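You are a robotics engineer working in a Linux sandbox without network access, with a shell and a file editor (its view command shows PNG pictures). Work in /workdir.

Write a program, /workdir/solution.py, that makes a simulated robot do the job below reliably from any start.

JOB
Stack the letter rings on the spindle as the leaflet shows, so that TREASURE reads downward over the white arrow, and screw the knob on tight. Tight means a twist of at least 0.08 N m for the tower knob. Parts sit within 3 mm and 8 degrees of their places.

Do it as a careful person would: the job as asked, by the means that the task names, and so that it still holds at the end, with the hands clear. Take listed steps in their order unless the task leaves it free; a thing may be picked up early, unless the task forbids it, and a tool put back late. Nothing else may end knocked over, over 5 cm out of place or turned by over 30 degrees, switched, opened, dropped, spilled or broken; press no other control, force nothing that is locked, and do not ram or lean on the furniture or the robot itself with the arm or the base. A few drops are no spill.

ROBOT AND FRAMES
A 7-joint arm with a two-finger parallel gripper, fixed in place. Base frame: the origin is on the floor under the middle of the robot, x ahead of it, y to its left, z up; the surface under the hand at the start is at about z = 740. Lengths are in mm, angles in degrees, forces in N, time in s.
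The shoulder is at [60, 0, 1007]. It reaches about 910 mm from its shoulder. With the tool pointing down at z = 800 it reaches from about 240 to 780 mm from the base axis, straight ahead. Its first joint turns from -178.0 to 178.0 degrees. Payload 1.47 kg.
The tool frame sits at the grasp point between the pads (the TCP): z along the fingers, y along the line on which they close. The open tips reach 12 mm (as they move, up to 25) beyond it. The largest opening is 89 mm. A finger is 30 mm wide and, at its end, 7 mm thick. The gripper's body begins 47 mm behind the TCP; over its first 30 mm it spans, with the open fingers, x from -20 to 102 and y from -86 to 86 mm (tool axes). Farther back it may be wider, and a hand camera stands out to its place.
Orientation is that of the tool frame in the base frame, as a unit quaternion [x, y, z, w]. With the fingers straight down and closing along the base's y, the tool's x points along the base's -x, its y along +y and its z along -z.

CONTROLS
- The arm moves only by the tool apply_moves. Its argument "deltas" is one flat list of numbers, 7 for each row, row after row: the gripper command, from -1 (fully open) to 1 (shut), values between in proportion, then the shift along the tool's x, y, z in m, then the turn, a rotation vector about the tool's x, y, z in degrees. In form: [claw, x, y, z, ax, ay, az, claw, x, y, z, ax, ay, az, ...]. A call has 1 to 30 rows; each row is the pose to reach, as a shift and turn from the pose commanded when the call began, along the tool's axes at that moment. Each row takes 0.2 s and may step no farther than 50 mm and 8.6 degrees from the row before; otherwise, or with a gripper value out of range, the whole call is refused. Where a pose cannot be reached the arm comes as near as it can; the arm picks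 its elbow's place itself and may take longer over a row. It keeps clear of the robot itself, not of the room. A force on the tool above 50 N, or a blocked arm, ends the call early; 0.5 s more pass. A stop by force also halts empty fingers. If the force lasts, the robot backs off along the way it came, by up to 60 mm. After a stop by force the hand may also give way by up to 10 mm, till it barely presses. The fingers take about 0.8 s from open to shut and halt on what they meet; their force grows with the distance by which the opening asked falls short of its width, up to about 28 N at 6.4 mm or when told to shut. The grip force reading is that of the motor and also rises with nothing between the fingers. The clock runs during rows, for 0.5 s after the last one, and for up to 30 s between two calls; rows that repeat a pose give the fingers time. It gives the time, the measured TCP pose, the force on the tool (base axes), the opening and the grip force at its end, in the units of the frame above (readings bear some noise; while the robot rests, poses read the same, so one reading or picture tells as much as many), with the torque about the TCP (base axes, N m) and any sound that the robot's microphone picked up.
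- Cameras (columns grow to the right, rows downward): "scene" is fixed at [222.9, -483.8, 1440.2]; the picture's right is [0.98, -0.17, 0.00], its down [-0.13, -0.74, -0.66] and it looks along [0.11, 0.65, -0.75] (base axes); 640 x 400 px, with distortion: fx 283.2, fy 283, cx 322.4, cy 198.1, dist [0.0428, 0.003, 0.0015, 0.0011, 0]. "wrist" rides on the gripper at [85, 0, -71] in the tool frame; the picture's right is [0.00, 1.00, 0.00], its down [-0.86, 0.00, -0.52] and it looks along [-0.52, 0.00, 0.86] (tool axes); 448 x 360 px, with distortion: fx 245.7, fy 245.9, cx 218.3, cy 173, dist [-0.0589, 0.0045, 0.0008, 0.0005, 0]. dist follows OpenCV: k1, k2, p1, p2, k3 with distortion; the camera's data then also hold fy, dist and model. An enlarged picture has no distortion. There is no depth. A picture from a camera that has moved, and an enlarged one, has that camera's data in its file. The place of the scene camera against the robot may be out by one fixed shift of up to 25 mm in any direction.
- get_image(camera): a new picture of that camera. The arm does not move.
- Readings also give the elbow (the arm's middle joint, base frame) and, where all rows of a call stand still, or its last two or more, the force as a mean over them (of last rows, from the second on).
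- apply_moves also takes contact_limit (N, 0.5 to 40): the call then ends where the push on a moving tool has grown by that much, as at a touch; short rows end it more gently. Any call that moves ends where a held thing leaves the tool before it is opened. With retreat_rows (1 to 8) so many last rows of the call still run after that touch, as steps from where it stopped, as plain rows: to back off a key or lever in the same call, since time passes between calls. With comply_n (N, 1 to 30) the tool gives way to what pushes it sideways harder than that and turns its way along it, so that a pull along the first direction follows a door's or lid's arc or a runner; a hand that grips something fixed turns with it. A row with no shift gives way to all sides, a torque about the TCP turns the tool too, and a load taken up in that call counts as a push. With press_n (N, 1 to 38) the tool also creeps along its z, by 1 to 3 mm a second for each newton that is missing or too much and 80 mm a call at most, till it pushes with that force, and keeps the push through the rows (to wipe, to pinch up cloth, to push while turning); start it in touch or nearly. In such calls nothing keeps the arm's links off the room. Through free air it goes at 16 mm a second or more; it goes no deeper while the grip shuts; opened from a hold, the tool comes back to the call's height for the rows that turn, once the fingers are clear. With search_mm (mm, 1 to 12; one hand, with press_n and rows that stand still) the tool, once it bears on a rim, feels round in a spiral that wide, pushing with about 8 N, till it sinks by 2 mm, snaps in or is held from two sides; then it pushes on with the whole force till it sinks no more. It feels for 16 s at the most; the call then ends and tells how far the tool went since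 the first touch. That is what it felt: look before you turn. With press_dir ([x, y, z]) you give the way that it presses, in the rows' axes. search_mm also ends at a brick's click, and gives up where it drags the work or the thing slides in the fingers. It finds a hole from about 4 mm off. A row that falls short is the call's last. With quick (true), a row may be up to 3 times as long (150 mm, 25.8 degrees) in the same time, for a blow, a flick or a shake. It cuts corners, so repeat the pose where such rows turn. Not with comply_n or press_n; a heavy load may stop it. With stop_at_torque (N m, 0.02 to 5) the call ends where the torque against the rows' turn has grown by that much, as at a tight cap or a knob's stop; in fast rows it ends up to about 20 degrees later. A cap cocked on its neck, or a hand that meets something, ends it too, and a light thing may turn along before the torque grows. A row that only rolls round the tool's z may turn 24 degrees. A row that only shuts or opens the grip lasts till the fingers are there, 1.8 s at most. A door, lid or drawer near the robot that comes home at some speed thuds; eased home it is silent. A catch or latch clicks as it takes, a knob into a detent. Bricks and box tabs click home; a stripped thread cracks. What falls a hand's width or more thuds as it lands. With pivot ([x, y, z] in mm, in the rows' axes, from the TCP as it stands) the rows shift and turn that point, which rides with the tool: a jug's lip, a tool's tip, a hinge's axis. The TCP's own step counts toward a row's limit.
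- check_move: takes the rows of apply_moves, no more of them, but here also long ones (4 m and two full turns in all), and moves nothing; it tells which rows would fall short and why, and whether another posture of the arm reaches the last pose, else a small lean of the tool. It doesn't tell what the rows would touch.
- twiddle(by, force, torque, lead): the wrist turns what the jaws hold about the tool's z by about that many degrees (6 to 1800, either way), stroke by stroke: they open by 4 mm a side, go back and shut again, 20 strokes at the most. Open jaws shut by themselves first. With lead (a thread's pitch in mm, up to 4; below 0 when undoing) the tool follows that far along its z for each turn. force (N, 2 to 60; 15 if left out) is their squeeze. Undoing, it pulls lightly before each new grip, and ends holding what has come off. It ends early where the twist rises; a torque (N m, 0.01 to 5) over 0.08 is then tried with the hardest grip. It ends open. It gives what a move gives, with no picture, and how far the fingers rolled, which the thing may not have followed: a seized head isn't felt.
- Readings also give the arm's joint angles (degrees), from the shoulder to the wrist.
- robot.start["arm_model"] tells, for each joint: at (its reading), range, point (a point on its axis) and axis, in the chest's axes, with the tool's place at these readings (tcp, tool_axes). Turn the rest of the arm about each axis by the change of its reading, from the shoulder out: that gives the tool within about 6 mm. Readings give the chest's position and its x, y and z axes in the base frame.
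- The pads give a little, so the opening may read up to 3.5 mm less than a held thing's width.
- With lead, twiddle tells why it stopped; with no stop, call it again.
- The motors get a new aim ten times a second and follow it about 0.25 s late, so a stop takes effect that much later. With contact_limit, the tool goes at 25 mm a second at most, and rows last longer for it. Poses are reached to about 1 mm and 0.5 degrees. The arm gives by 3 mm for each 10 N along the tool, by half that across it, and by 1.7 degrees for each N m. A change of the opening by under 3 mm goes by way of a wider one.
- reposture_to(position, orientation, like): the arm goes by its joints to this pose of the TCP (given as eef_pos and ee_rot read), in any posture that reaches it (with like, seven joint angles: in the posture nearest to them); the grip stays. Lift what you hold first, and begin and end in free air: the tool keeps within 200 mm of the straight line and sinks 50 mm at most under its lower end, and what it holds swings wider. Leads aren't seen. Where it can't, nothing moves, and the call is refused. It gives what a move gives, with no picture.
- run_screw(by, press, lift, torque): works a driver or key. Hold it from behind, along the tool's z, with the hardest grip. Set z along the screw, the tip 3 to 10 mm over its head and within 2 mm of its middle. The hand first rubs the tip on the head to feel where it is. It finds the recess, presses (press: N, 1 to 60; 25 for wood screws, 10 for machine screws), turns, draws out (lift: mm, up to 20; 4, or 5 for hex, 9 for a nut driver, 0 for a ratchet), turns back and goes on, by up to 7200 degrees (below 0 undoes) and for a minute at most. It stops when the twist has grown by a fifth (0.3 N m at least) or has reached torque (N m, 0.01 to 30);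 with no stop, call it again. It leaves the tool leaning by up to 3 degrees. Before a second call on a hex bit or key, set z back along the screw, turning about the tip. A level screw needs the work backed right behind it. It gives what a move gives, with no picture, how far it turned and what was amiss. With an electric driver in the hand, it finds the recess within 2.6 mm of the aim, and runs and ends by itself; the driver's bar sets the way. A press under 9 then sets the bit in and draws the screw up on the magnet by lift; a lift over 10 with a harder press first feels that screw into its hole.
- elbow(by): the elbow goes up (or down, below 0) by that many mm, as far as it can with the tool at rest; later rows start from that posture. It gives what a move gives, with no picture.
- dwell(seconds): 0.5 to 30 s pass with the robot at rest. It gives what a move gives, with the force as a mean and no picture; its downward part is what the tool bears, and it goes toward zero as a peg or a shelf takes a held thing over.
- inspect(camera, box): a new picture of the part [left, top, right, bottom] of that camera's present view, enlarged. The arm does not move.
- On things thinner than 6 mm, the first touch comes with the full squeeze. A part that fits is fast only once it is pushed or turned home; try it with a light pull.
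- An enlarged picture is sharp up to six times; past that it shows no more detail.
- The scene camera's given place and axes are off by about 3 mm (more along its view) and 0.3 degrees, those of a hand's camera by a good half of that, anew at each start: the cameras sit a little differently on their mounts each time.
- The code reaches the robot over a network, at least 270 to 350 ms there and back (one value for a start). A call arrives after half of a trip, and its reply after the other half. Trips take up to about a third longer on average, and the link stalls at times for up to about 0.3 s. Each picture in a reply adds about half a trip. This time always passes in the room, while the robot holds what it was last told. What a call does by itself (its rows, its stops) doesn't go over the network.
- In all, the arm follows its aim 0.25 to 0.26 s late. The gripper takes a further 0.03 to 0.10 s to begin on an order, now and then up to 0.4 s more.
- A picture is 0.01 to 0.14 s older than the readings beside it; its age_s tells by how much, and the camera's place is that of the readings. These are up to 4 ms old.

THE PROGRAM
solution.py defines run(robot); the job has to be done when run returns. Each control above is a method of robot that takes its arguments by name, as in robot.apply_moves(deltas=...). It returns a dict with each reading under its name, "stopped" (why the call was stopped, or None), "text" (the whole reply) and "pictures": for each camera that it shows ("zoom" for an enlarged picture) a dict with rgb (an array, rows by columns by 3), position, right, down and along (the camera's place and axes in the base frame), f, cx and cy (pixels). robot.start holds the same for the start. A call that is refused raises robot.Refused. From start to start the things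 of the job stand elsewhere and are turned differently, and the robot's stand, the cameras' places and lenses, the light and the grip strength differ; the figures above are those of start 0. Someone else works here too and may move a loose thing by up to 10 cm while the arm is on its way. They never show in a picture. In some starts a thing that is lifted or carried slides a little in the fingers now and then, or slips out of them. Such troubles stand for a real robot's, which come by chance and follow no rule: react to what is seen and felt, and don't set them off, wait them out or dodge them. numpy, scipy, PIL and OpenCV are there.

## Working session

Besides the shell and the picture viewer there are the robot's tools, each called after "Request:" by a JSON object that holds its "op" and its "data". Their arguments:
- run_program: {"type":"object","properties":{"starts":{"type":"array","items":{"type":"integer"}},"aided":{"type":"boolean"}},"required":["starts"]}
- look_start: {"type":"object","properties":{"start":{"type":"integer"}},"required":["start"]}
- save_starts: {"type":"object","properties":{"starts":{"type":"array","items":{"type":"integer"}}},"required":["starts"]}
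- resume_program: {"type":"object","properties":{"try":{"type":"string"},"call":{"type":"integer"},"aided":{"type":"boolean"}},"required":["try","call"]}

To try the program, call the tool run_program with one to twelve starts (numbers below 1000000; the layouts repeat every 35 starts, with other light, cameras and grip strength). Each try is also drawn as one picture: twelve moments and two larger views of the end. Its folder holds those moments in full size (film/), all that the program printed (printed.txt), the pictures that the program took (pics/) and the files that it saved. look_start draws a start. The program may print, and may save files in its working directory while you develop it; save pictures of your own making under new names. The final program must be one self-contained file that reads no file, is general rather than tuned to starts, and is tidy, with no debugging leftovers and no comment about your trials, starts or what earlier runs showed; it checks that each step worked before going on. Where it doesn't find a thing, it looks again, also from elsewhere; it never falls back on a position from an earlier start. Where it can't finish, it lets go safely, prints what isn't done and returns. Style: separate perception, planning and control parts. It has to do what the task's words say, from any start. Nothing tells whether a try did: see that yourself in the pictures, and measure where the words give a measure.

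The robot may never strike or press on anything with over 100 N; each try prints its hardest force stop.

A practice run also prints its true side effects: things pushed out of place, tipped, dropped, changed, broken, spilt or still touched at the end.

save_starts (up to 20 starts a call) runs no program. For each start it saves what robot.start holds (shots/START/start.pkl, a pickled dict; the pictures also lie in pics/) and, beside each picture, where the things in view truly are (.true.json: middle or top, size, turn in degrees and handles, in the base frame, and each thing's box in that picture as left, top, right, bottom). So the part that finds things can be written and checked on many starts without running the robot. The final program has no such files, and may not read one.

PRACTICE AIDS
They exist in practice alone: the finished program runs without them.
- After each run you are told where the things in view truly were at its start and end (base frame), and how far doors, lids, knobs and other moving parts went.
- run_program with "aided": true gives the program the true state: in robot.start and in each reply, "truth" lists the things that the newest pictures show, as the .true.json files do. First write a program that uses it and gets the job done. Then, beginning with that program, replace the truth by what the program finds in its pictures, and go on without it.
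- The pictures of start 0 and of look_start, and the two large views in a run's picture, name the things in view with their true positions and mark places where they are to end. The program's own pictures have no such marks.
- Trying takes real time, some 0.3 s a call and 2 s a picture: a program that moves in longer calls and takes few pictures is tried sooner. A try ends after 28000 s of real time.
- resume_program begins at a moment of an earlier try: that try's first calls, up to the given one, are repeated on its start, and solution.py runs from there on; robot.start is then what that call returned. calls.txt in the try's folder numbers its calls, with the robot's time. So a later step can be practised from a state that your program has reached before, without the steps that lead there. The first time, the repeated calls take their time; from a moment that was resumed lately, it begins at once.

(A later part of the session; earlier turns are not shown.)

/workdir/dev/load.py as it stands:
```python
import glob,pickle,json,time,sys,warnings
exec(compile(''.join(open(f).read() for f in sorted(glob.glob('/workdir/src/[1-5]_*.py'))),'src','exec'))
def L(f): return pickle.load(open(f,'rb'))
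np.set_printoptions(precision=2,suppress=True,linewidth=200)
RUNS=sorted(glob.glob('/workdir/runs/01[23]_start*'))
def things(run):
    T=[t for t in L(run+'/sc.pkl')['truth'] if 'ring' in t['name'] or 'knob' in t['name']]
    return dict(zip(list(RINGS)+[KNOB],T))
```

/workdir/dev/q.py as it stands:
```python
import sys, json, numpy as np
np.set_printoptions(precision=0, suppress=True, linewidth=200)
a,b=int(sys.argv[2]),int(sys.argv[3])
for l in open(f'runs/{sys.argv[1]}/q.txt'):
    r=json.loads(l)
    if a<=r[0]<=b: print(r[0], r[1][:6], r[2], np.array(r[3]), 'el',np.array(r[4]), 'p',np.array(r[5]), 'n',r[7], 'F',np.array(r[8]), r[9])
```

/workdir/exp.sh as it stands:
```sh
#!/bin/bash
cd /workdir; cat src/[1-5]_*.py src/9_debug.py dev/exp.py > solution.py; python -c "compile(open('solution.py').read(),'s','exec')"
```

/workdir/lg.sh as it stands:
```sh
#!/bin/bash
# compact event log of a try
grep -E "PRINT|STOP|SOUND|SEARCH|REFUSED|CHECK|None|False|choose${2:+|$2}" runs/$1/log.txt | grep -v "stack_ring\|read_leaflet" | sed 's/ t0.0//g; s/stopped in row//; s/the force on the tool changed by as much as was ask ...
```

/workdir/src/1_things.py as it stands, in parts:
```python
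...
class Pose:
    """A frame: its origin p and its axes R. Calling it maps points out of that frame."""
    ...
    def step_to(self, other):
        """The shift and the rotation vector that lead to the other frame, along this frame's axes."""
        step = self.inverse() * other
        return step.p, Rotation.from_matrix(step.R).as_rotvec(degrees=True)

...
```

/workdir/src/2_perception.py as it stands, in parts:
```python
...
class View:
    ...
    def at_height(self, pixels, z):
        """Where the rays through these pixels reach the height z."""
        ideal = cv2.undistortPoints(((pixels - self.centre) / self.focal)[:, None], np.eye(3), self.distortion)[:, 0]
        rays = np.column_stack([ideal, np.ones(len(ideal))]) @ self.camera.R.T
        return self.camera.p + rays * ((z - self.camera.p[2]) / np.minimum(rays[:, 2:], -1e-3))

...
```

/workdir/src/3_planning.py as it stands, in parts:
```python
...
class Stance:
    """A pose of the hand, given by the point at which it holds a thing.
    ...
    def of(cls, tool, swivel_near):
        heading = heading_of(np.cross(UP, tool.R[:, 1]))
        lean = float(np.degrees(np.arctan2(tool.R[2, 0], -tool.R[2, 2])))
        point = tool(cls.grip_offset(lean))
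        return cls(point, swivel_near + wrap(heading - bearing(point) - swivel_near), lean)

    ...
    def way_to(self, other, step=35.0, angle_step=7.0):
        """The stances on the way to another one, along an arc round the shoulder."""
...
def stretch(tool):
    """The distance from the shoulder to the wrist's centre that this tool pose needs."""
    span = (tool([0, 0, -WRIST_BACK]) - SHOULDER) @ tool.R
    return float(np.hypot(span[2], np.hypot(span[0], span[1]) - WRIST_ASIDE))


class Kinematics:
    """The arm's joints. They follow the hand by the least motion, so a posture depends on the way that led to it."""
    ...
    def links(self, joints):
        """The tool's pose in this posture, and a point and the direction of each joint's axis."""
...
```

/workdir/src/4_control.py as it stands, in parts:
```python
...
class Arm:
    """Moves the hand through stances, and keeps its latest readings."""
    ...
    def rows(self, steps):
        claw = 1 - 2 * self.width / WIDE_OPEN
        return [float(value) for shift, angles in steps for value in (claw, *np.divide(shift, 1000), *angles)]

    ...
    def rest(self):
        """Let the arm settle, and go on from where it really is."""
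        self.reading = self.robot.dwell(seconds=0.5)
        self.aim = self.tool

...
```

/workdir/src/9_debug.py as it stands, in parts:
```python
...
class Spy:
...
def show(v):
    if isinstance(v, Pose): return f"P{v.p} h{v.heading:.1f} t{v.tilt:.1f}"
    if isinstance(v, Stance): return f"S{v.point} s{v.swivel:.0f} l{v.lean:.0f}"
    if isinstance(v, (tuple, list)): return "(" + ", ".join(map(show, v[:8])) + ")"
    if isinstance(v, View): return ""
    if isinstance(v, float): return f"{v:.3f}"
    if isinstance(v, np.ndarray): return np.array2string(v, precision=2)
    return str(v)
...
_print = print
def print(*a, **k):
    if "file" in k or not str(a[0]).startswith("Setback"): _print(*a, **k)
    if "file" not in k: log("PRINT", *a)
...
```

Request:
{"op": "run_program", "data": {"starts": [1,2,4,6,7,9,13,19], "aided": true}}

```text
start 1: the program ran to its end; ended at 819 s after 440 calls; force stops 0; side effects: none; picture: runs/022_start1/film.png
truly, at the start (base frame, mm): letter ring middle [391.0, -206.0, 746.0], turned 154.0 degrees; letter ring middle [503.0, -122.0, 746.0], turned -108.0 degrees; letter ring middle [666.0, -227.0, 746.0], turned 45.0 degrees; letter ring middle [541.0, -32.0, 746.0], turned 50.0 degrees; letter ring middle [678.0, 261.0, 746.0], turned -168.0 degrees; letter ring middle [764.0, -291.0, 746.0], turned -162.0 degrees; letter ring middle [575.0, -332.0, 746.0], turned 69.0 degrees; letter ring middle [670.0, 107.0, 746.0], turned 143.0 degrees; tower knob middle [442.0, 17.0, 749.0], turned 62.0 degrees; type block middle [530.0, -499.0, 756.0], turned -86.0 degrees; type block middle [586.0, -499.0, 756.0], turned -90.0 degrees; type block middle [530.0, -552.0, 756.0], turned -86.0 degrees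; type block middle [642.0, -499.0, 756.0], turned -88.0 degrees; type block middle [586.0, -552.0, 756.0], turned -89.0 degrees; type block middle [530.0, -605.0, 756.0], turned -93.0 degrees; type block middle [642.0, -552.0, 756.0], turned -98.0 degrees
truly, at the end (base frame, mm): letter ring middle [643.0, -52.0, 772.0], turned -93.0 degrees; letter ring middle [643.0, -52.0, 785.0], turned -93.0 degrees; letter ring middle [643.0, -52.0, 798.0], turned -93.0 degrees; letter ring middle [643.0, -52.0, 811.0], turned -93.0 degrees; letter ring middle [642.0, -52.0, 824.0], turned -93.0 degrees; letter ring middle [642.0, -52.0, 837.0], turned -93.0 degrees; letter ring middle [642.0, -52.0, 850.0], turned -93.0 degrees; letter ring middle [643.0, -52.0, 863.0], turned -90.0 degrees; tower knob middle [643.0, -52.0, 881.0], turned -166.0 degrees; code tower base middle [643.0, -52.0, 811.0], turned -93.0 degrees
Done: TREASURE stands over the arrow and the knob is tight.

start 2: the program ran to its end; ended at 805 s after 431 calls; force stops 0; side effects: none; picture: runs/022_start2/film.png
truly, at the start (base frame, mm): letter ring middle [723.0, -152.0, 746.0], turned 119.0 degrees; letter ring middle [559.0, 22.0, 746.0], turned -92.0 degrees; letter ring middle [498.0, -90.0, 746.0], turned 172.0 degrees; letter ring middle [695.0, -341.0, 746.0], turned -151.0 degrees; letter ring middle [697.0, 119.0, 746.0], turned 163.0 degrees; letter ring middle [384.0, -212.0, 746.0], turned -154.0 degrees; letter ring middle [615.0, -403.0, 746.0], turned 5.0 degrees; letter ring middle [706.0, -60.0, 746.0], turned -29.0 degrees; tower knob middle [689.0, -271.0, 749.0], turned 148.0 degrees; code tower base middle [595.0, -200.0, 811.0], turned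 -90.0 degrees
truly, at the end (base frame, mm): letter ring middle [596.0, -200.0, 772.0], turned -91.0 degrees; letter ring middle [595.0, -199.0, 785.0], turned -91.0 degrees; letter ring middle [595.0, -200.0, 798.0], turned -90.0 degrees; letter ring middle [595.0, -200.0, 811.0], turned -90.0 degrees; letter ring middle [595.0, -200.0, 824.0], turned -90.0 degrees; letter ring middle [595.0, -200.0, 837.0], turned -89.0 degrees; letter ring middle [595.0, -199.0, 850.0], turned -91.0 degrees; letter ring middle [595.0, -200.0, 863.0], turned -91.0 degrees; tower knob middle [595.0, -199.0, 881.0], turned -64.0 degrees; code tower base middle [595.0, -199.0, 811.0], turned -91.0 degrees
Done: TREASURE stands over the arrow and the knob is tight.

start 4: the program ran to its end; ended at 808 s after 424 calls; force stops 0; side effects: none; picture: runs/022_start4/film.png
truly, at the start (base frame, mm): letter ring middle [558.0, 101.0, 746.0], turned 68.0 degrees; letter ring middle [693.0, 361.0, 746.0], turned -154.0 degrees; letter ring middle [445.0, 4.0, 746.0], turned -136.0 degrees; letter ring middle [674.0, 114.0, 746.0], turned 31.0 degrees; letter ring middle [390.0, 178.0, 746.0], turned -94.0 degrees; letter ring middle [623.0, -49.0, 746.0], turned 90.0 degrees; letter ring middle [496.0, 382.0, 746.0], turned 68.0 degrees; letter ring middle [517.0, 540.0, 746.0], turned -80.0 degrees; tower knob middle [424.0, 279.0, 749.0], turned -162.0 degrees; code tower base middle [595.0, 250.0, 811.0], turned -90.0 degrees
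truly, at the end (base frame, mm): letter ring middle [594.0, 252.0, 772.0], turned -94.0 degrees; letter ring middle [594.0, 252.0, 785.0], turned -94.0 degrees; letter ring middle [594.0, 252.0, 798.0], turned -94.0 degrees; letter ring middle [594.0, 252.0, 811.0], turned -94.0 degrees; letter ring middle [594.0, 252.0, 824.0], turned -94.0 degrees; letter ring middle [594.0, 252.0, 837.0], turned -94.0 degrees; letter ring middle [594.0, 252.0, 850.0], turned -94.0 degrees; letter ring middle [594.0, 252.0, 863.0], turned -94.0 degrees; tower knob middle [594.0, 251.0, 881.0], turned -32.0 degrees; code tower base middle [594.0, 251.0, 811.0], turned -94.0 degrees
Done: TREASURE stands over the arrow and the knob is tight.

start 6: the program ran to its end; ended at 741 s after 414 calls; force stops 0; side effects: none; picture: runs/022_start6/film.png
truly, at the start (base frame, mm): letter ring middle [628.0, -276.0, 746.0], turned -13.0 degrees; letter ring middle [643.0, -23.0, 746.0], turned -98.0 degrees; letter ring middle [528.0, -71.0, 746.0], turned 46.0 degrees; letter ring middle [642.0, 62.0, 746.0], turned -51.0 degrees; letter ring middle [705.0, 155.0, 746.0], turned -97.0 degrees; letter ring middle [770.0, -392.0, 746.0], turned 164.0 degrees; letter ring middle [452.0, -252.0, 746.0], turned -7.0 degrees; letter ring middle [525.0, 105.0, 746.0], turned 150.0 degrees; tower knob middle [727.0, -23.0, 749.0], turned 28.0 degrees; type block middle [530.0, -599.0, 756.0], turned -86.0 degrees; type block middle [586.0, -599.0, 756.0], turned -90.0 degrees; type block middle [530.0, -652.0, 756.0], turned -86.0 degrees; code tower base middle [645.0, -150.0, 811.0], turned -90.0 degrees; type block middle [586.0, -652.0, 756.0], turned -89.0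 degrees; type block middle [642.0, -599.0, 756.0], turned -88.0 degrees
truly, at the end (base frame, mm): letter ring middle [645.0, -151.0, 772.0], turned -90.0 degrees; letter ring middle [645.0, -150.0, 785.0], turned -90.0 degrees; letter ring middle [645.0, -150.0, 798.0], turned -90.0 degrees; letter ring middle [645.0, -150.0, 811.0], turned -90.0 degrees; letter ring middle [645.0, -150.0, 824.0], turned -90.0 degrees; letter ring middle [645.0, -150.0, 837.0], turned -90.0 degrees; letter ring middle [645.0, -150.0, 850.0], turned -90.0 degrees; letter ring middle [645.0, -150.0, 863.0], turned -90.0 degrees; tower knob middle [645.0, -150.0, 881.0], turned 157.0 degrees; code tower base middle [645.0, -150.0, 811.0], turned -90.0 degrees
Done: TREASURE stands over the arrow and the knob is tight.

start 7: the program ran to its end; ended at 1049 s after 570 calls; force stops 0; side effects: none; picture: runs/022_start7/film.png
truly, at the start (base frame, mm): letter ring middle [667.0, 120.0, 746.0], turned -153.0 degrees; letter ring middle [519.0, 509.0, 746.0], turned -173.0 degrees; letter ring middle [461.0, -9.0, 746.0], turned -139.0 degrees; letter ring middle [635.0, 424.0, 746.0], turned -23.0 degrees; letter ring middle [720.0, 271.0, 746.0], turned 150.0 degrees; letter ring middle [540.0, 427.0, 746.0], turned -15.0 degrees; letter ring middle [435.0, 280.0, 746.0], turned 45.0 degrees; letter ring middle [632.0, 528.0, 746.0], turned 21.0 degrees; tower knob middle [523.0, 160.0, 749.0], turned -154.0 degrees; type block middle [480.0, -149.0, 756.0], turned -86.0 degrees; type block middle [536.0, -149.0, 756.0], turned -90.0 degrees; type block middle [480.0, -202.0, 756.0], turned -86.0 degrees; type block middle [536.0, -202.0,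 756.0], turned -89.0 degrees; type block middle [592.0, -149.0, 756.0], turned -88.0 degrees; type block middle [480.0, -255.0, 756.0], turned -93.0 degrees; type block middle [592.0, -202.0, 756.0], turned -98.0 degrees
truly, at the end (base frame, mm): letter ring middle [596.0, 300.0, 772.0], turned -92.0 degrees; letter ring middle [596.0, 300.0, 785.0], turned -92.0 degrees; letter ring middle [596.0, 300.0, 798.0], turned -92.0 degrees; letter ring middle [596.0, 300.0, 811.0], turned -92.0 degrees; letter ring middle [596.0, 300.0, 824.0], turned -90.0 degrees; letter ring middle [596.0, 300.0, 837.0], turned -91.0 degrees; letter ring middle [596.0, 300.0, 850.0], turned -92.0 degrees; letter ring middle [596.0, 300.0, 863.0], turned -92.0 degrees; tower knob middle [595.0, 300.0, 881.0], turned -46.0 degrees; code tower base middle [595.0, 300.0, 811.0], turned -92.0 degrees
Done: TREASURE stands over the arrow and the knob is tight.

start 9: the program ran to its end; ended at 849 s after 476 calls; force stops 0; side effects: none; picture: runs/022_start9/film.png
truly, at the start (base frame, mm): letter ring middle [708.0, 260.0, 746.0], turned 168.0 degrees; letter ring middle [684.0, 444.0, 746.0], turned -33.0 degrees; letter ring middle [588.0, 155.0, 746.0], turned -56.0 degrees; letter ring middle [629.0, 604.0, 746.0], turned 137.0 degrees; letter ring middle [490.0, 398.0, 746.0], turned -133.0 degrees; letter ring middle [395.0, 144.0, 746.0], turned 60.0 degrees; letter ring middle [490.0, 85.0, 746.0], turned -150.0 degrees; letter ring middle [715.0, 342.0, 746.0], turned -67.0 degrees; tower knob middle [578.0, -3.0, 749.0], turned -167.0 degrees; type block middle [480.0, -149.0, 756.0], turned -86.0 degrees; type block middle [536.0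, -149.0, 756.0], turned -90.0 degrees; code tower base middle [595.0, 300.0, 811.0], turned -90.0 degrees
truly, at the end (base frame, mm): letter ring middle [596.0, 299.0, 772.0], turned -91.0 degrees; letter ring middle [596.0, 300.0, 785.0], turned -92.0 degrees; letter ring middle [596.0, 300.0, 798.0], turned -91.0 degrees; letter ring middle [596.0, 300.0, 811.0], turned -91.0 degrees; letter ring middle [596.0, 300.0, 824.0], turned -91.0 degrees; letter ring middle [595.0, 300.0, 837.0], turned -91.0 degrees; letter ring middle [595.0, 300.0, 850.0], turned -91.0 degrees; letter ring middle [596.0, 300.0, 863.0], turned -91.0 degrees; tower knob middle [596.0, 300.0, 881.0], turned 1.0 degrees; code tower base middle [596.0, 300.0, 811.0], turned -91.0 degrees
Done: TREASURE stands over the arrow and the knob is tight.

start 13: the program ran to its end; ended at 941 s after 503 calls; force stops 0; side effects: none; picture: runs/022_start13/film.png
truly, at the start (base frame, mm): letter ring middle [645.0, 48.0, 746.0], turned 92.0 degrees; letter ring middle [505.0, 428.0, 746.0], turned 153.0 degrees; letter ring middle [374.0, 120.0, 746.0], turned -54.0 degrees; letter ring middle [568.0, 513.0, 746.0], turned -64.0 degrees; letter ring middle [483.0, 261.0, 746.0], turned 99.0 degrees; letter ring middle [705.0, 171.0, 746.0], turned 56.0 degrees; letter ring middle [554.0, 80.0, 746.0], turned -31.0 degrees; letter ring middle [354.0, 535.0, 746.0], turned 157.0 degrees; tower knob middle [711.0, 450.0, 749.0], turned 41.0 degrees
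truly, at the end (base frame, mm): letter ring middle [595.0, 300.0, 772.0], turned -90.0 degrees; letter ring middle [595.0, 300.0, 785.0], turned -90.0 degrees; letter ring middle [595.0, 301.0, 798.0], turned -90.0 degrees; letter ring middle [595.0, 301.0, 811.0], turned -90.0 degrees; letter ring middle [595.0, 300.0, 824.0], turned -90.0 degrees; letter ring middle [595.0, 301.0, 837.0], turned -90.0 degrees; letter ring middle [595.0, 301.0, 850.0], turned -90.0 degrees; letter ring middle [595.0, 301.0, 863.0], turned -90.0 degrees; tower knob middle [595.0, 300.0, 881.0], turned -125.0 degrees; code tower base middle [595.0, 300.0, 811.0], turned -90.0 degrees
Done: TREASURE stands over the arrow and the knob is tight.

start 19: the program ran to its end; ended at 675 s after 368 calls; force stops 0; side effects: none; picture: runs/022_start19/film.png
truly, at the start (base frame, mm): letter ring middle [683.0, 436.0, 746.0], turned 49.0 degrees; letter ring middle [678.0, 524.0, 746.0], turned 67.0 degrees; letter ring middle [481.0, -19.0, 746.0], turned -142.0 degrees; letter ring middle [330.0, 438.0, 746.0], turned 117.0 degrees; letter ring middle [560.0, 407.0, 746.0], turned -60.0 degrees; letter ring middle [390.0, 261.0, 746.0], turned -115.0 degrees; letter ring middle [459.0, 118.0, 746.0], turned 89.0 degrees; letter ring middle [460.0, 470.0, 746.0], turned 161.0 degrees; tower knob middle [602.0, 106.0, 749.0], turned 135.0 degrees; type block middle [480.0, -149.0, 756.0], turned -86.0 degrees; code tower base middle [595.0, 300.0, 811.0], turned -90.0 degrees; type block middle [536.0, -149.0, 756.0], turned -90.0 degrees; type block middle [480.0, -202.0, 756.0], turned -86.0 degrees; type block middle [592.0, -149.0, 756.0], turned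 -88.0 degrees; type block middle [536.0, -202.0, 756.0], turned -89.0 degrees
truly, at the end (base frame, mm): letter ring middle [595.0, 299.0, 772.0], turned -89.0 degrees; letter ring middle [678.0, 524.0, 746.0], turned 67.0 degrees; letter ring middle [481.0, -19.0, 746.0], turned -142.0 degrees; letter ring middle [330.0, 438.0, 746.0], turned 117.0 degrees; letter ring middle [560.0, 407.0, 746.0], turned -60.0 degrees; letter ring middle [390.0, 261.0, 746.0], turned -115.0 degrees; letter ring middle [459.0, 118.0, 746.0], turned 89.0 degrees; letter ring middle [460.0, 470.0, 746.0], turned 161.0 degrees; tower knob middle [602.0, 106.0, 749.0], turned 135.0 degrees; code tower base middle [595.0, 300.0, 811.0], turned -90.0 degrees
Not finished: could not stack the orange ring. Not in place: orange, teal, red, green, pink, yellow, blue, knob.
```

```bash
cd /workdir; sed -n '3p;10p;30p;60p' /tmp/mon.txt; awk -F'[[ ]' '$2>=36 && $2<=125' runs/022_start19/log.txt | cut -c1-175
```

```text
01:07:57 used 805 load 0.80 155M/31.2%/python3.13 152M/34.2%/python3.13 152M/35.8%/python3.13 121M/34.0%/python3.13 
01:11:28 used 1001 load 1.22 134M/11.8%/python3.13 134M/12.5%/python3.13 134M/11.7%/python3.13 129M/19.4%/python3.13 
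01:21:28 used 937 load 0.32 142M/6.7%/python3.13 141M/7.3%/python3.13 141M/7.7%/python3.13 141M/7.2%/python3.13 
01:36:30 used 624 load 0.03 143M/4.0%/python3.13 142M/3.2%/python3.13 141M/3.7%/python3.13 16M/0.3%/python3.13 
[38 t64 w96] read_base -> (P[594.4 300.5 765. ] h-180.0 t0.0, True) [([595.0, 300.0, 811.0], -180.0)]
[40 t73 w101] POSTURE reposture_to [27.4, -5.7, 2.0, 105.0, 0.0, 80.5, 0.1] chest axes: [[1.0, 0.0, 0.0], [0.0, 1.0, 0.0], [0.0, 0.0, 1.
[41 t74 w103] choose -> (S[680.2 436.  746.5] s59 l40, S[594.4 300.5 771.5] s-74 l40) 
[45 t80 w109] read_ring purple -> P[682.3 436.9 746.5] h-41.3 t0.0 TRUE [683.0, 436.0, 746.0] h-41 t0
[50 t90 w118] read_ring purple -> P[682.2 436.8 746.5] h-41.3 t0.0 TRUE [683.0, 436.0, 746.0] h-41 t0
[53 t97 w123] holds -> True 
[53 t97 w123] take purple -> True 
[57 t105 w136] read_base -> (P[595.3 300.1 765. ] h-179.9 t0.0, True) [([595.0, 300.0, 811.0], -180.0)]
[61 t109 w145] read_ring purple -> P[593.5 300.4 906.5] h179.9 t0.5 TRUE [593.0, 300.0, 907.0] h-180 t1
[61 t109 w145] stance_to_seat -> S[593.8 300.8 773.1] s-74 l40 
[64 t116 w153] press {} [593.8 300.8 881.1] -> [595.1 301.3 878.2] [-2.3, -0.8, 3.5]
[65 t118 w156] press {} [595.1 301.3 878.2] -> [595. 301. 878.] [-3.8, -1.6, 4.0]
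[66 t124 w163] SEARCH [-1.9, -1.2, -30.8]
[66 t124 w163] STOP stopped in row 5: it sank and bears again, or is held from two sides;  [589.9, 303.0, 869.3] [0.1, -1.1, 0.4] [-0.01, 0.05, 0.0] 46.5
[66 t124 w163] press {'search_mm': 3} [595. 301. 878.] -> [594.2 300.9 847.4] [0.1, -1.1, 0.4]
[66 t124 w163] find_shaft -> True 
[67 t128 w169] lower_ring S[593.8 300.8 773.1] s-74 l40 -> True 
[72 t135 w178] read_base -> (P[595.1 300.3 765. ] h-180.0 t0.0, True) [([595.0, 300.0, 811.0], -180.0)]
[73 t135 w181] read_ring purple -> P[594.4 301.2 773.1] h-179.8 t6.2 TRUE [595.0, 300.0, 772.0] h-180 t0
[73 t135 w181] stack_rings 1 -> True 
[75 t145 w188] POSTURE reposture_to [31.2, -5.6, -1.9, 104.9, 0.1, 80.7, -0.2] chest axes: [[1.0, 0.0, 0.0], [0.0, 1.0, 0.0], [0.0, 0.0, 1.
[76 t147 w190] choose -> (S[675.3 523.7 746.5] s41 l40, S[595.1 300.3 784.5] s-104 l40) 
[80 t153 w198] read_ring orange -> P[677.5 524.7 746.5] h-23.1 t0.0 TRUE [678.0, 524.0, 746.0] h-23 t0
[85 t163 w208] read_ring orange -> P[677.4 524.7 746.5] h-23.1 t0.0 TRUE [678.0, 524.0, 746.0] h-23 t0
[88 t170 w212] PRINT Setback while trying to stack the orange ring: the arm fell short of its aim
[91 t176 w217] PRINT Setback while clearing the hand: the arm fell short of its aim
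[95 t181 w222] read_base -> (P[594.7 300.6 765. ] h-180.0 t0.0, True) [([595.0, 300.0, 811.0], -180.0)]
[96 t181 w225] read_ring purple -> P[594.5 300.5 772.3] h-179.7 t1.2 TRUE [595.0, 300.0, 772.0] h-180 t0
[96 t181 w225] choose -> (S[677.4 524.7 746.5] s42 l40, S[594.7 300.6 784.5] s-104 l40) 
[100 t188 w233] read_ring orange -> P[677.3 525.  746.5] h-23.1 t0.0 TRUE [678.0, 524.0, 746.0] h-23 t0
[105 t199 w242] read_ring orange -> P[677.4 525.  746.5] h-23.1 t0.0 TRUE [678.0, 524.0, 746.0] h-23 t0
[108 t206 w247] PRINT Setback while trying to stack the orange ring: the arm fell short of its aim
[111 t212 w252] PRINT Setback while clearing the hand: the arm fell short of its aim
[115 t216 w258] read_base -> (P[594.6 300.7 765. ] h-179.9 t0.0, True) [([595.0, 300.0, 811.0], -180.0)]
[116 t216 w259] read_ring purple -> P[594.4 300.4 772.2] h-179.7 t1.2 TRUE [595.0, 300.0, 772.0] h-180 t0
[118 t224 w264] POSTURE reposture_to [21.1, -5.7, 7.8, 104.8, 0.6, 80.8, -0.5] chest axes: [[1.0, 0.0, 0.0], [0.0, 1.0, 0.0], [0.0, 0.0, 1.
[119 t226 w265] choose -> (S[677.4 525.  746.5] s42 l40, S[594.6 300.7 784.5] s-104 l40) 
[123 t231 w271] read_ring orange -> P[677.3 524.9 746.5] h-23.1 t0.0 TRUE [678.0, 524.0, 746.0] h-23 t0
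```

```bash
cd /workdir && for s in 1 2 4 6 7 9 13; do echo "== $s"; W=150 ./lg.sh 022_start$s "torque_after" | grep -v "choose\|resists\|SEARCH\|: F\|read_ring.*None\|read_base.*False\|roll \|STOP.*torque\|it sank\|Done" | sed 's/screwed.*tower knob.,//; s/), (.code tower b.,/ base/; s/, (.leaflet.*//' ; done
```

```text
== 1
[215 t403] STOP 8: the held thing left the tool; the commanded pose is [693.5, -214.3, 811.0] [-1.1, 0.0, -0.2] [0.05, -0.04, 0.02] 0.0
[215 t403] !! stack the pink ring: 8: the held thing left the tool; the commanded pose is now the measured one
[216 t404] holds -> False 
[216 t404] holds -> False 
[408 t776] torque_after 5 0.082  881.0, -154.0 base 811.0, -93.0)
[416 t786] torque_after 3 0.124  881.0, -157.0 base 811.0, -93.0)
[423 t794] torque_after 3 0.124  881.0, -160.0 base 811.0, -93.0)
[430 t802] torque_after 3 0.120  881.0, -163.0 base 811.0, -93.0)
[437 t811] torque_after 3 0.164  881.0, -166.0 base 811.0, -93.0)
== 2
[203 t386] STOP 10: the held thing left the tool; the commanded pose is [479.8, -217.2, 834.6] [1.5, 0.1, 1.6] [-0.05, 0.11, 0.02] 0.0
[203 t386] !! stack the pink ring: 10: the held thing left the tool; the commanded pose is now the measured one
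[204 t388] holds -> False 
[204 t388] holds -> False 
[399 t761] torque_after 5 0.096  881.0, -54.0 base 811.0, -91.0)
[407 t771] torque_after 3 0.102  881.0, -57.0 base 811.0, -91.0)
[414 t780] torque_after 3 0.102  881.0, -60.0 base 811.0, -91.0)
[421 t789] torque_after 3 0.128  881.0, -63.0 base 811.0, -91.0)
[428 t797] torque_after 3 0.312  881.0, -64.0 base 811.0, -91.0)
== 4
[379 t741] torque_after 5 -0.046  881.0, -13.0 base 811.0, -91.0)
[387 t752] torque_after 5 -0.010  881.0, -20.0 base 811.0, -91.0)
[395 t762] torque_after 5 -0.036  881.0, -26.0 base 811.0, -91.0)
[403 t773] torque_after 5 0.116  881.0, -29.0 base 811.0, -94.0)
[414 t789] torque_after 3 0.094  881.0, -32.0 base 811.0, -94.0)
[421 t798] torque_after 3 0.254  881.0, -32.0 base 811.0, -94.0)
== 6
[389 t707] torque_after 5 0.068  881.0, 166.0 base 811.0, -90.0)
[397 t717] torque_after 3 0.110  881.0, 163.0 base 811.0, -90.0)
[404 t725] torque_after 3 0.130  881.0, 160.0 base 811.0, -90.0)
[411 t734] torque_after 3 0.150  881.0, 157.0 base 811.0, -90.0)
== 7
[44 t79] !! stack the purple ring: the purple is not where it was
[330 t610] !! screw the knob on: the knob has moved in the fingers
[399 t733] !! screw the knob on: the knob's thread hasn't taken
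[506 t958] torque_after 5 0.028  881.0, -34.0 base 811.0, -92.0)
[514 t968] torque_after 5 0.064  881.0, -40.0 base 811.0, -92.0)
[525 t985] torque_after 3 0.084  881.0, -42.0 base 811.0, -92.0)
[532 t994] torque_after 3 0.098  881.0, -45.0 base 811.0, -92.0)
[539 t1003] torque_after 3 0.076  881.0, -46.0 base 811.0, -92.0)
[546 t1012] torque_after 3 0.032  881.0, -46.0 base 811.0, -92.0)
[553 t1020] torque_after 3 -0.002  881.0, -46.0 base 811.0, -92.0)
[560 t1029] torque_after 3 -0.070  881.0, -46.0 base 811.0, -92.0)
[567 t1038] torque_after 3 0.288  881.0, -46.0 base 811.0, -92.0)
== 9
[108 t195] !! stack the teal ring: the teal is not where it was
[416 t770] torque_after 5 0.044  881.0, 14.0 base 811.0, -91.0)
[424 t780] torque_after 3 0.074  881.0, 11.0 base 811.0, -91.0)
[431 t789] torque_after 3 0.088  881.0, 8.0 base 811.0, -91.0)
[438 t798] torque_after 3 0.072  881.0, 6.0 base 811.0, -91.0)
[445 t806] torque_after 3 0.072  881.0, 3.0 base 811.0, -91.0)
[452 t815] torque_after 3 0.062  881.0, 1.0 base 811.0, -91.0)
[459 t824] torque_after 3 -0.066  881.0, 2.0 base 811.0, -91.0)
[466 t832] torque_after 3 0.088  881.0, 1.0 base 811.0, -91.0)
[473 t841] torque_after 3 0.212  881.0, 1.0 base 811.0, -91.0)
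== 13
[53 t102] STOP 17: the held thing left the tool; the commanded pose is [605.5, 195.8, 929.0] [-0.6, 1.2, 0.4] [-0.08, -0.03, -0.05] 0.3
[53 t102] !! stack the purple ring: 17: the held thing left the tool; the commanded pose is now the measured one
[54 t104] holds -> False 
[54 t104] holds -> False 
[71 t137] !! stack the purple ring: the purple is not where it was
[464 t888] torque_after 5 0.066  881.0, -113.0 base 811.0, -90.0)
[472 t898] torque_after 3 0.084  881.0, -116.0 base 811.0, -90.0)
[479 t906] torque_after 3 0.096  881.0, -119.0 base 811.0, -90.0)
[486 t915] torque_after 3 0.102  881.0, -122.0 base 811.0, -90.0)
[493 t924] torque_after 3 0.114  881.0, -124.0 base 811.0, -90.0)
[500 t933] torque_after 3 0.218  881.0, -125.0 base 811.0, -90.0)
```

```bash
cd /workdir && python dev/q.py 022_start19 76 93 | cut -c1-150; grep -c "fell short" runs/022_start19/log.txt; grep choose runs/022_start19/log.txt | cut -c1-100 | sed -n '2p;8p;14p'; grep "read_leaflet" runs/022_start19/log.txt | cut -c1-100; python - <<'EOF'
exec(open('/workdir/dev/load.py').read())
for l in open('/workdir/runs/022_start19/q.txt'):
    r=json.loads(l)
    if 84<=r[0]<=92:
        t=Pose(r[5],Rotation.from_quat(r[6]).as_matrix()); s=Stance.of(t,0); print(r[0],r[1],s.point,round(s.swivel,1),round(s.lean,1),round(stretch(t)),r[8],r[3])
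print(stretch(Stance(np.array([677.4,524.7,746.5]),42,40).tool),stretch(Stance(np.array([682,436.8,746.5]),59,40).tool))
EOF
```

```text
76 dwell 146.7 [ 31.  -6.  -2. 105.   0.  81.  -0.] el [  81.   10. 1306.] p [ 453.  221. 1078.] n 0 F [ 1. -0.  0.] 64.3
77 apply_ 151.4 [ 26.  58.  18.  50.  19.  48. -60.] el [ 302.  129. 1120.] p [676. 518. 930.] n 15 F [ 0. -0. -0.] 64.3
78 dwell 152.8 [ 26.  58.  18.  50.  19.  48. -60.] el [ 302.  129. 1120.] p [676. 518. 930.] n 0 F [-0. -1. -1.] 64.3
81 apply_ 155.7 [ 26.  60.  18.  48.  19.  48. -60.] el [ 301.  136. 1113.] p [677. 520. 930.] n 3 F [-1.  0. -0.] 64.3
82 apply_ 161.9 [ 25.  70.  21.  51.  20.  37. -67.] el [ 319.  142. 1063.] p [676. 522. 799.] n 18 F [-0. -1.  0.] 64.3
83 dwell 163.3 [ 25.  70.  21.  51.  20.  37. -67.] el [ 319.  142. 1063.] p [676. 522. 799.] n 0 F [ 0.  0. -0.] 64.3
86 apply_ 166.0 [ 25.  70.  21.  50.  20.  37. -67.] el [ 317.  139. 1062.] p [677. 521. 799.] n 3 F [-0.  0. -0.] 64.3
87 apply_ 168.3 [ 26.  73.  21.  48.  20.  36. -68.] el [ 318.  145. 1044.] p [678. 525. 777.] n 5 F [-1.  0. -0.] 64.3
88 dwell 170.1 [ 26.  73.  21.  48.  20.  36. -68.] el [ 318.  145. 1044.] p [677. 525. 777.] n 0 F [-0.  0.  0.] 64.3
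89 dwell 171.5 [ 26.  73.  21.  48.  20.  36. -68.] el [ 318.  145. 1044.] p [677. 525. 777.] n 0 F [-1.  1. -0.] 64.3
90 apply_ 174.1 [ 26.  62.  19.  45.  17.  49. -59.] el [ 307.  137. 1102.] p [678. 524. 920.] n 9 F [ 0.  0. -0.] 64.3
91 dwell 176.0 [ 26.  62.  20.  45.  17.  49. -59.] el [ 307.  137. 1102.] p [678. 524. 920.] n 0 F [-1. -0.  0.] 64.3
92 apply_ 177.5 [ 26.  61.  19.  45.  17.  50. -58.] el [ 306.  137. 1104.] p [677. 523. 929.] n 3 F [0. 0. 0.] 64.3
93 apply_ 180.6 [ -5.  17.  30. 115.  45.  30. -85.] el [ 191.   14. 1273.] p [593. 295. 929.] n 11 F [0. 0. 0.] 64.3
28
[76 t147 w190] choose -> (S[675.3 523.7 746.5] s41 l40, S[595.1 300.3 784.5] s-104 l40) 
[205 t380 w406] choose -> (S[677.5 524.6 746.5] s42 l40, S[594.8 300.6 784.5] s-104 l40) 
[331 t604 w629] choose -> (S[677.3 524.8 746.5] s42 l40, S[594.8 300.6 784.5] s-104 l40) 
[4 t10 w14] read_leaflet -> (P[776.2 345.7 740. ] h0.3 t0.0, (purple, orange, teal, red, green, pink
86 apply_moves [677.74 525.25 777.  ] 41.5 40.2 630 [-0.3, 0.5, -0.2] [25.2, 69.9, 20.8, 50.5, 19.9, 37.1, -67.0]
87 apply_moves [678.35 528.98 755.42] 41.3 40.6 632 [-1.2, 0.1, -0.1] [25.8, 73.4, 21.3, 47.8, 19.7, 36.0, -68.1]
88 dwell [678.09 528.82 754.91] 41.4 40.4 633 [-0.1, 0.2, 0.4] [25.8, 73.4, 21.3, 47.8, 19.6, 36.1, -68.0]
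89 dwell [677.99 528.82 754.91] 41.4 40.4 633 [-0.9, 0.9, -0.4] [25.8, 73.4, 21.3, 47.9, 19.6, 36.1, -68.0]
90 apply_moves [678.71 527.52 898.48] 41.5 39.8 636 [0.1, 0.0, -0.2] [25.9, 61.7, 19.4, 45.3, 17.2, 49.1, -58.9]
91 dwell [678.74 527.56 898.49] 41.4 39.9 636 [-0.6, -0.3, 0.1] [25.9, 61.7, 19.5, 45.3, 17.2, 49.1, -58.9]
92 apply_moves [677.84 526.66 907.19] 41.4 39.9 636 [0.1, 0.0, 0.0] [25.8, 60.9, 19.4, 45.4, 17.1, 49.7, -58.5]
632.8838979439917 619.270227485924
```

```bash
cd /workdir && cat > dev/exp.py <<'EOF'

def run(robot):
    global SPY
    SPY = Spy(robot); robot.start.setdefault("arm_model", None)
    arm = Arm(SPY); arm.swivel = 41; arm.width = 64; arm.rest()
    s = arm.stance; _print(show(s))
    way = s.way_to(s.at_height(746.5), step=8)
    r = robot.check_move(deltas=arm.rows([arm.aim.step_to(w.tool) for w in way])); _print(r["text"][:900])
    r = robot.apply_moves(deltas=arm.rows([arm.aim.step_to(w.tool) for w in way+way[-1:]]), contact_limit=5); _print(r["text"][:900])
    arm.rest(); s = arm.stance; _print(show(s))
    way = s.way_to(s.at_height(746.5), step=8)
    r = robot.apply_moves(deltas=arm.rows([arm.aim.step_to(w.tool) for w in way+way[-1:]*3])); _print(r["text"][:900])
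EOF
./exp.sh
```

```text
(no output)
```

Request:
{"op": "resume_program", "data": {"try": "022_start19", "call": 86, "aided": true}}

```text
start 19: the program ran to its end; ended at 168 s after 5 calls; force stops 0; side effects: wj tower is still touched; picture: runs/023_start19/film.png
truly, at the start (base frame, mm): letter ring middle [683.0, 436.0, 746.0], turned 49.0 degrees; letter ring middle [678.0, 524.0, 746.0], turned 67.0 degrees; letter ring middle [481.0, -19.0, 746.0], turned -142.0 degrees; letter ring middle [330.0, 438.0, 746.0], turned 117.0 degrees; letter ring middle [560.0, 407.0, 746.0], turned -60.0 degrees; letter ring middle [390.0, 261.0, 746.0], turned -115.0 degrees; letter ring middle [459.0, 118.0, 746.0], turned 89.0 degrees; letter ring middle [460.0, 470.0, 746.0], turned 161.0 degrees; tower knob middle [602.0, 106.0, 749.0], turned 135.0 degrees; type block middle [480.0, -149.0, 756.0], turned -86.0 degrees; code tower base middle [595.0, 300.0, 811.0], turned -90.0 degrees; type block middle [536.0, -149.0, 756.0], turned -90.0 degrees; type block middle [480.0, -202.0, 756.0], turned -86.0 degrees; type block middle [592.0, -149.0, 756.0], turned -88.0 degrees; type block middle [536.0, -202.0, 756.0], turned -89.0 degrees
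truly, at the end (base frame, mm): letter ring middle [595.0, 300.0, 772.0], turned -90.0 degrees; letter ring middle [678.0, 524.0, 746.0], turned 67.0 degrees; letter ring middle [481.0, -19.0, 746.0], turned -142.0 degrees; letter ring middle [330.0, 438.0, 746.0], turned 117.0 degrees; letter ring middle [560.0, 407.0, 746.0], turned -60.0 degrees; letter ring middle [390.0, 261.0, 746.0], turned -115.0 degrees; letter ring middle [459.0, 118.0, 746.0], turned 89.0 degrees; letter ring middle [460.0, 470.0, 746.0], turned 161.0 degrees; tower knob middle [602.0, 106.0, 749.0], turned 135.0 degrees; code tower base middle [595.0, 300.0, 811.0], turned -90.0 degrees; leaflet middle [873.0, 343.0, 873.0], turned -91.0 degrees
S[677.6 525.5 777.2] s42 l40
every row is in reach
t: 165.1
eef_pos: [678.3, 523.5, 777.2]
ee_rot: [0.707, 0.617, 0.264, -0.222]
contact_force: [-1.0, -1.3, -0.4]
moment: [0.05, -0.01, -0.01]
opening: 64.1
finger_force: 0.1
joint angles: [25.9, 73.1, 20.9, 48.1, 20.0, 35.8, -68.6]
elbow: [315.3, 143.1, 1042.9]
joints allow a turn about the tool's z of: [250.0, -120.0]
the forearm leant on something, up to 17 N
chest position: [-0.1, 0.1, 1006.9]
chest axes: [[1.0, 0.0, 0.0001], [0.0, 1.0, -0.0001], [-0.0001, 0.0001, 1.0]]
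S[679.2 527.7 755.2] s42 l40
t: 168.3
eef_pos: [680.2, 526.7, 778.3]
ee_rot: [0.704, 0.617, 0.268, -0.226]
contact_force: [-0.5, -0.1, -0.6]
mean force: [-0.06, 0.5, 0.26]
moment: [-0.02, 0.0, 0.01]
opening: 64.1
finger_force: 0.0
joint angles: [26.2, 74.4, 21.1, 45.9, 19.9, 36.5, -68.6]
elbow: [317.4, 147.4, 1041.2]
joints allow a turn about the tool's z of: [250.0, -120.0]
the forearm leant on something, up to 29 N
chest position: [-0.7, -0.3, 1007.0]
chest axes: [[1.0, 0.0, 0.0008], [0.0, 1.0, 0.0002], [-0.0008, -0.0002, 1.0]]
```

```bash
cd /workdir && ls runs/023_start19 runs/023_start19/film; cat > /tmp/t.py <<'EOF'
exec(open('dev/load.py').read())
for s in (0,19):
    try: st=L(f'shots/{s}/start.pkl')
    except Exception as e: print(e); continue
    kin=Kinematics(st)
    j=np.array([25.9, 73.1, 20.9, 48.1, 20.0, 35.8, -68.6])
    t,p,a=kin.links(j); print(t.p); print(np.c_[p,a])
    top=np.array([595,300,882.])
    for i in (3,4,5):
        seg=np.linspace(p[i],p[i+1],200); d=np.linalg.norm(seg-top,axis=1); print(i,d.min(),d.argmin()/200,seg[d.argmin()]-top)
EOF
python /tmp/t.py; ls shots | tr '\n' ' '
```

```text
runs/023_start19:
calls.txt
film
film.png
log.txt
printed.txt
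q.txt
solution.py

runs/023_start19/film:
00_0s.png
01_14s.png
02_25s.png
03_41s.png
04_54s.png
05_68s.png
06_93s.png
07_107s.png
08_121s.png
09_138s.png
10_157s.png
11_168s.png
[678.81 523.86 778.37]
[[  60.     -0.1  1007.1     0.      0.      1.  ]
 [  60.     -0.1  1007.1    -0.44    0.9     0.  ]
 [ 312.16  122.3  1092.31    0.86    0.42    0.29]
 [ 316.8   145.42 1045.37   -0.5     0.8     0.34]
 [ 581.33  354.39  947.13    0.64    0.61   -0.47]
 [ 581.33  354.39  947.13   -0.27    0.75    0.6 ]
 [ 663.84  427.76  892.3     0.1     0.64   -0.76]]
3 85.86071144295927 0.985 [-16.33  52.29  66.11]
4 85.94655464922761 0.0 [-13.67  54.39  65.13]
5 85.75487133663466 0.045 [-9.93 57.71 62.65]
[678.73 523.96 778.  ]
[[  60.      0.   1006.9     0.      0.      1.  ]
 [  60.      0.   1006.9    -0.44    0.9     0.  ]
 [ 312.17  122.47 1092.08    0.86    0.42    0.29]
 [ 316.84  145.53 1045.14   -0.5     0.8     0.34]
 [ 581.39  354.52  946.83    0.64    0.61   -0.47]
 [ 581.39  354.52  946.83   -0.27    0.75    0.6 ]
 [ 663.81  427.89  891.97    0.1     0.64   -0.76]]
3 85.70170870998321 0.985 [-16.27  52.42  65.82]
4 85.79542850456156 0.0 [-13.61  54.52  64.83]
5 85.6184058468828 0.045 [-9.88 57.84 62.35]
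0 1 10 11 12 13 14 15 16 17 18 19 2 20 21 22 23 24 25 26 27 28 29 3 30 31 32 33 34 4 5 6 7 8 9 
```

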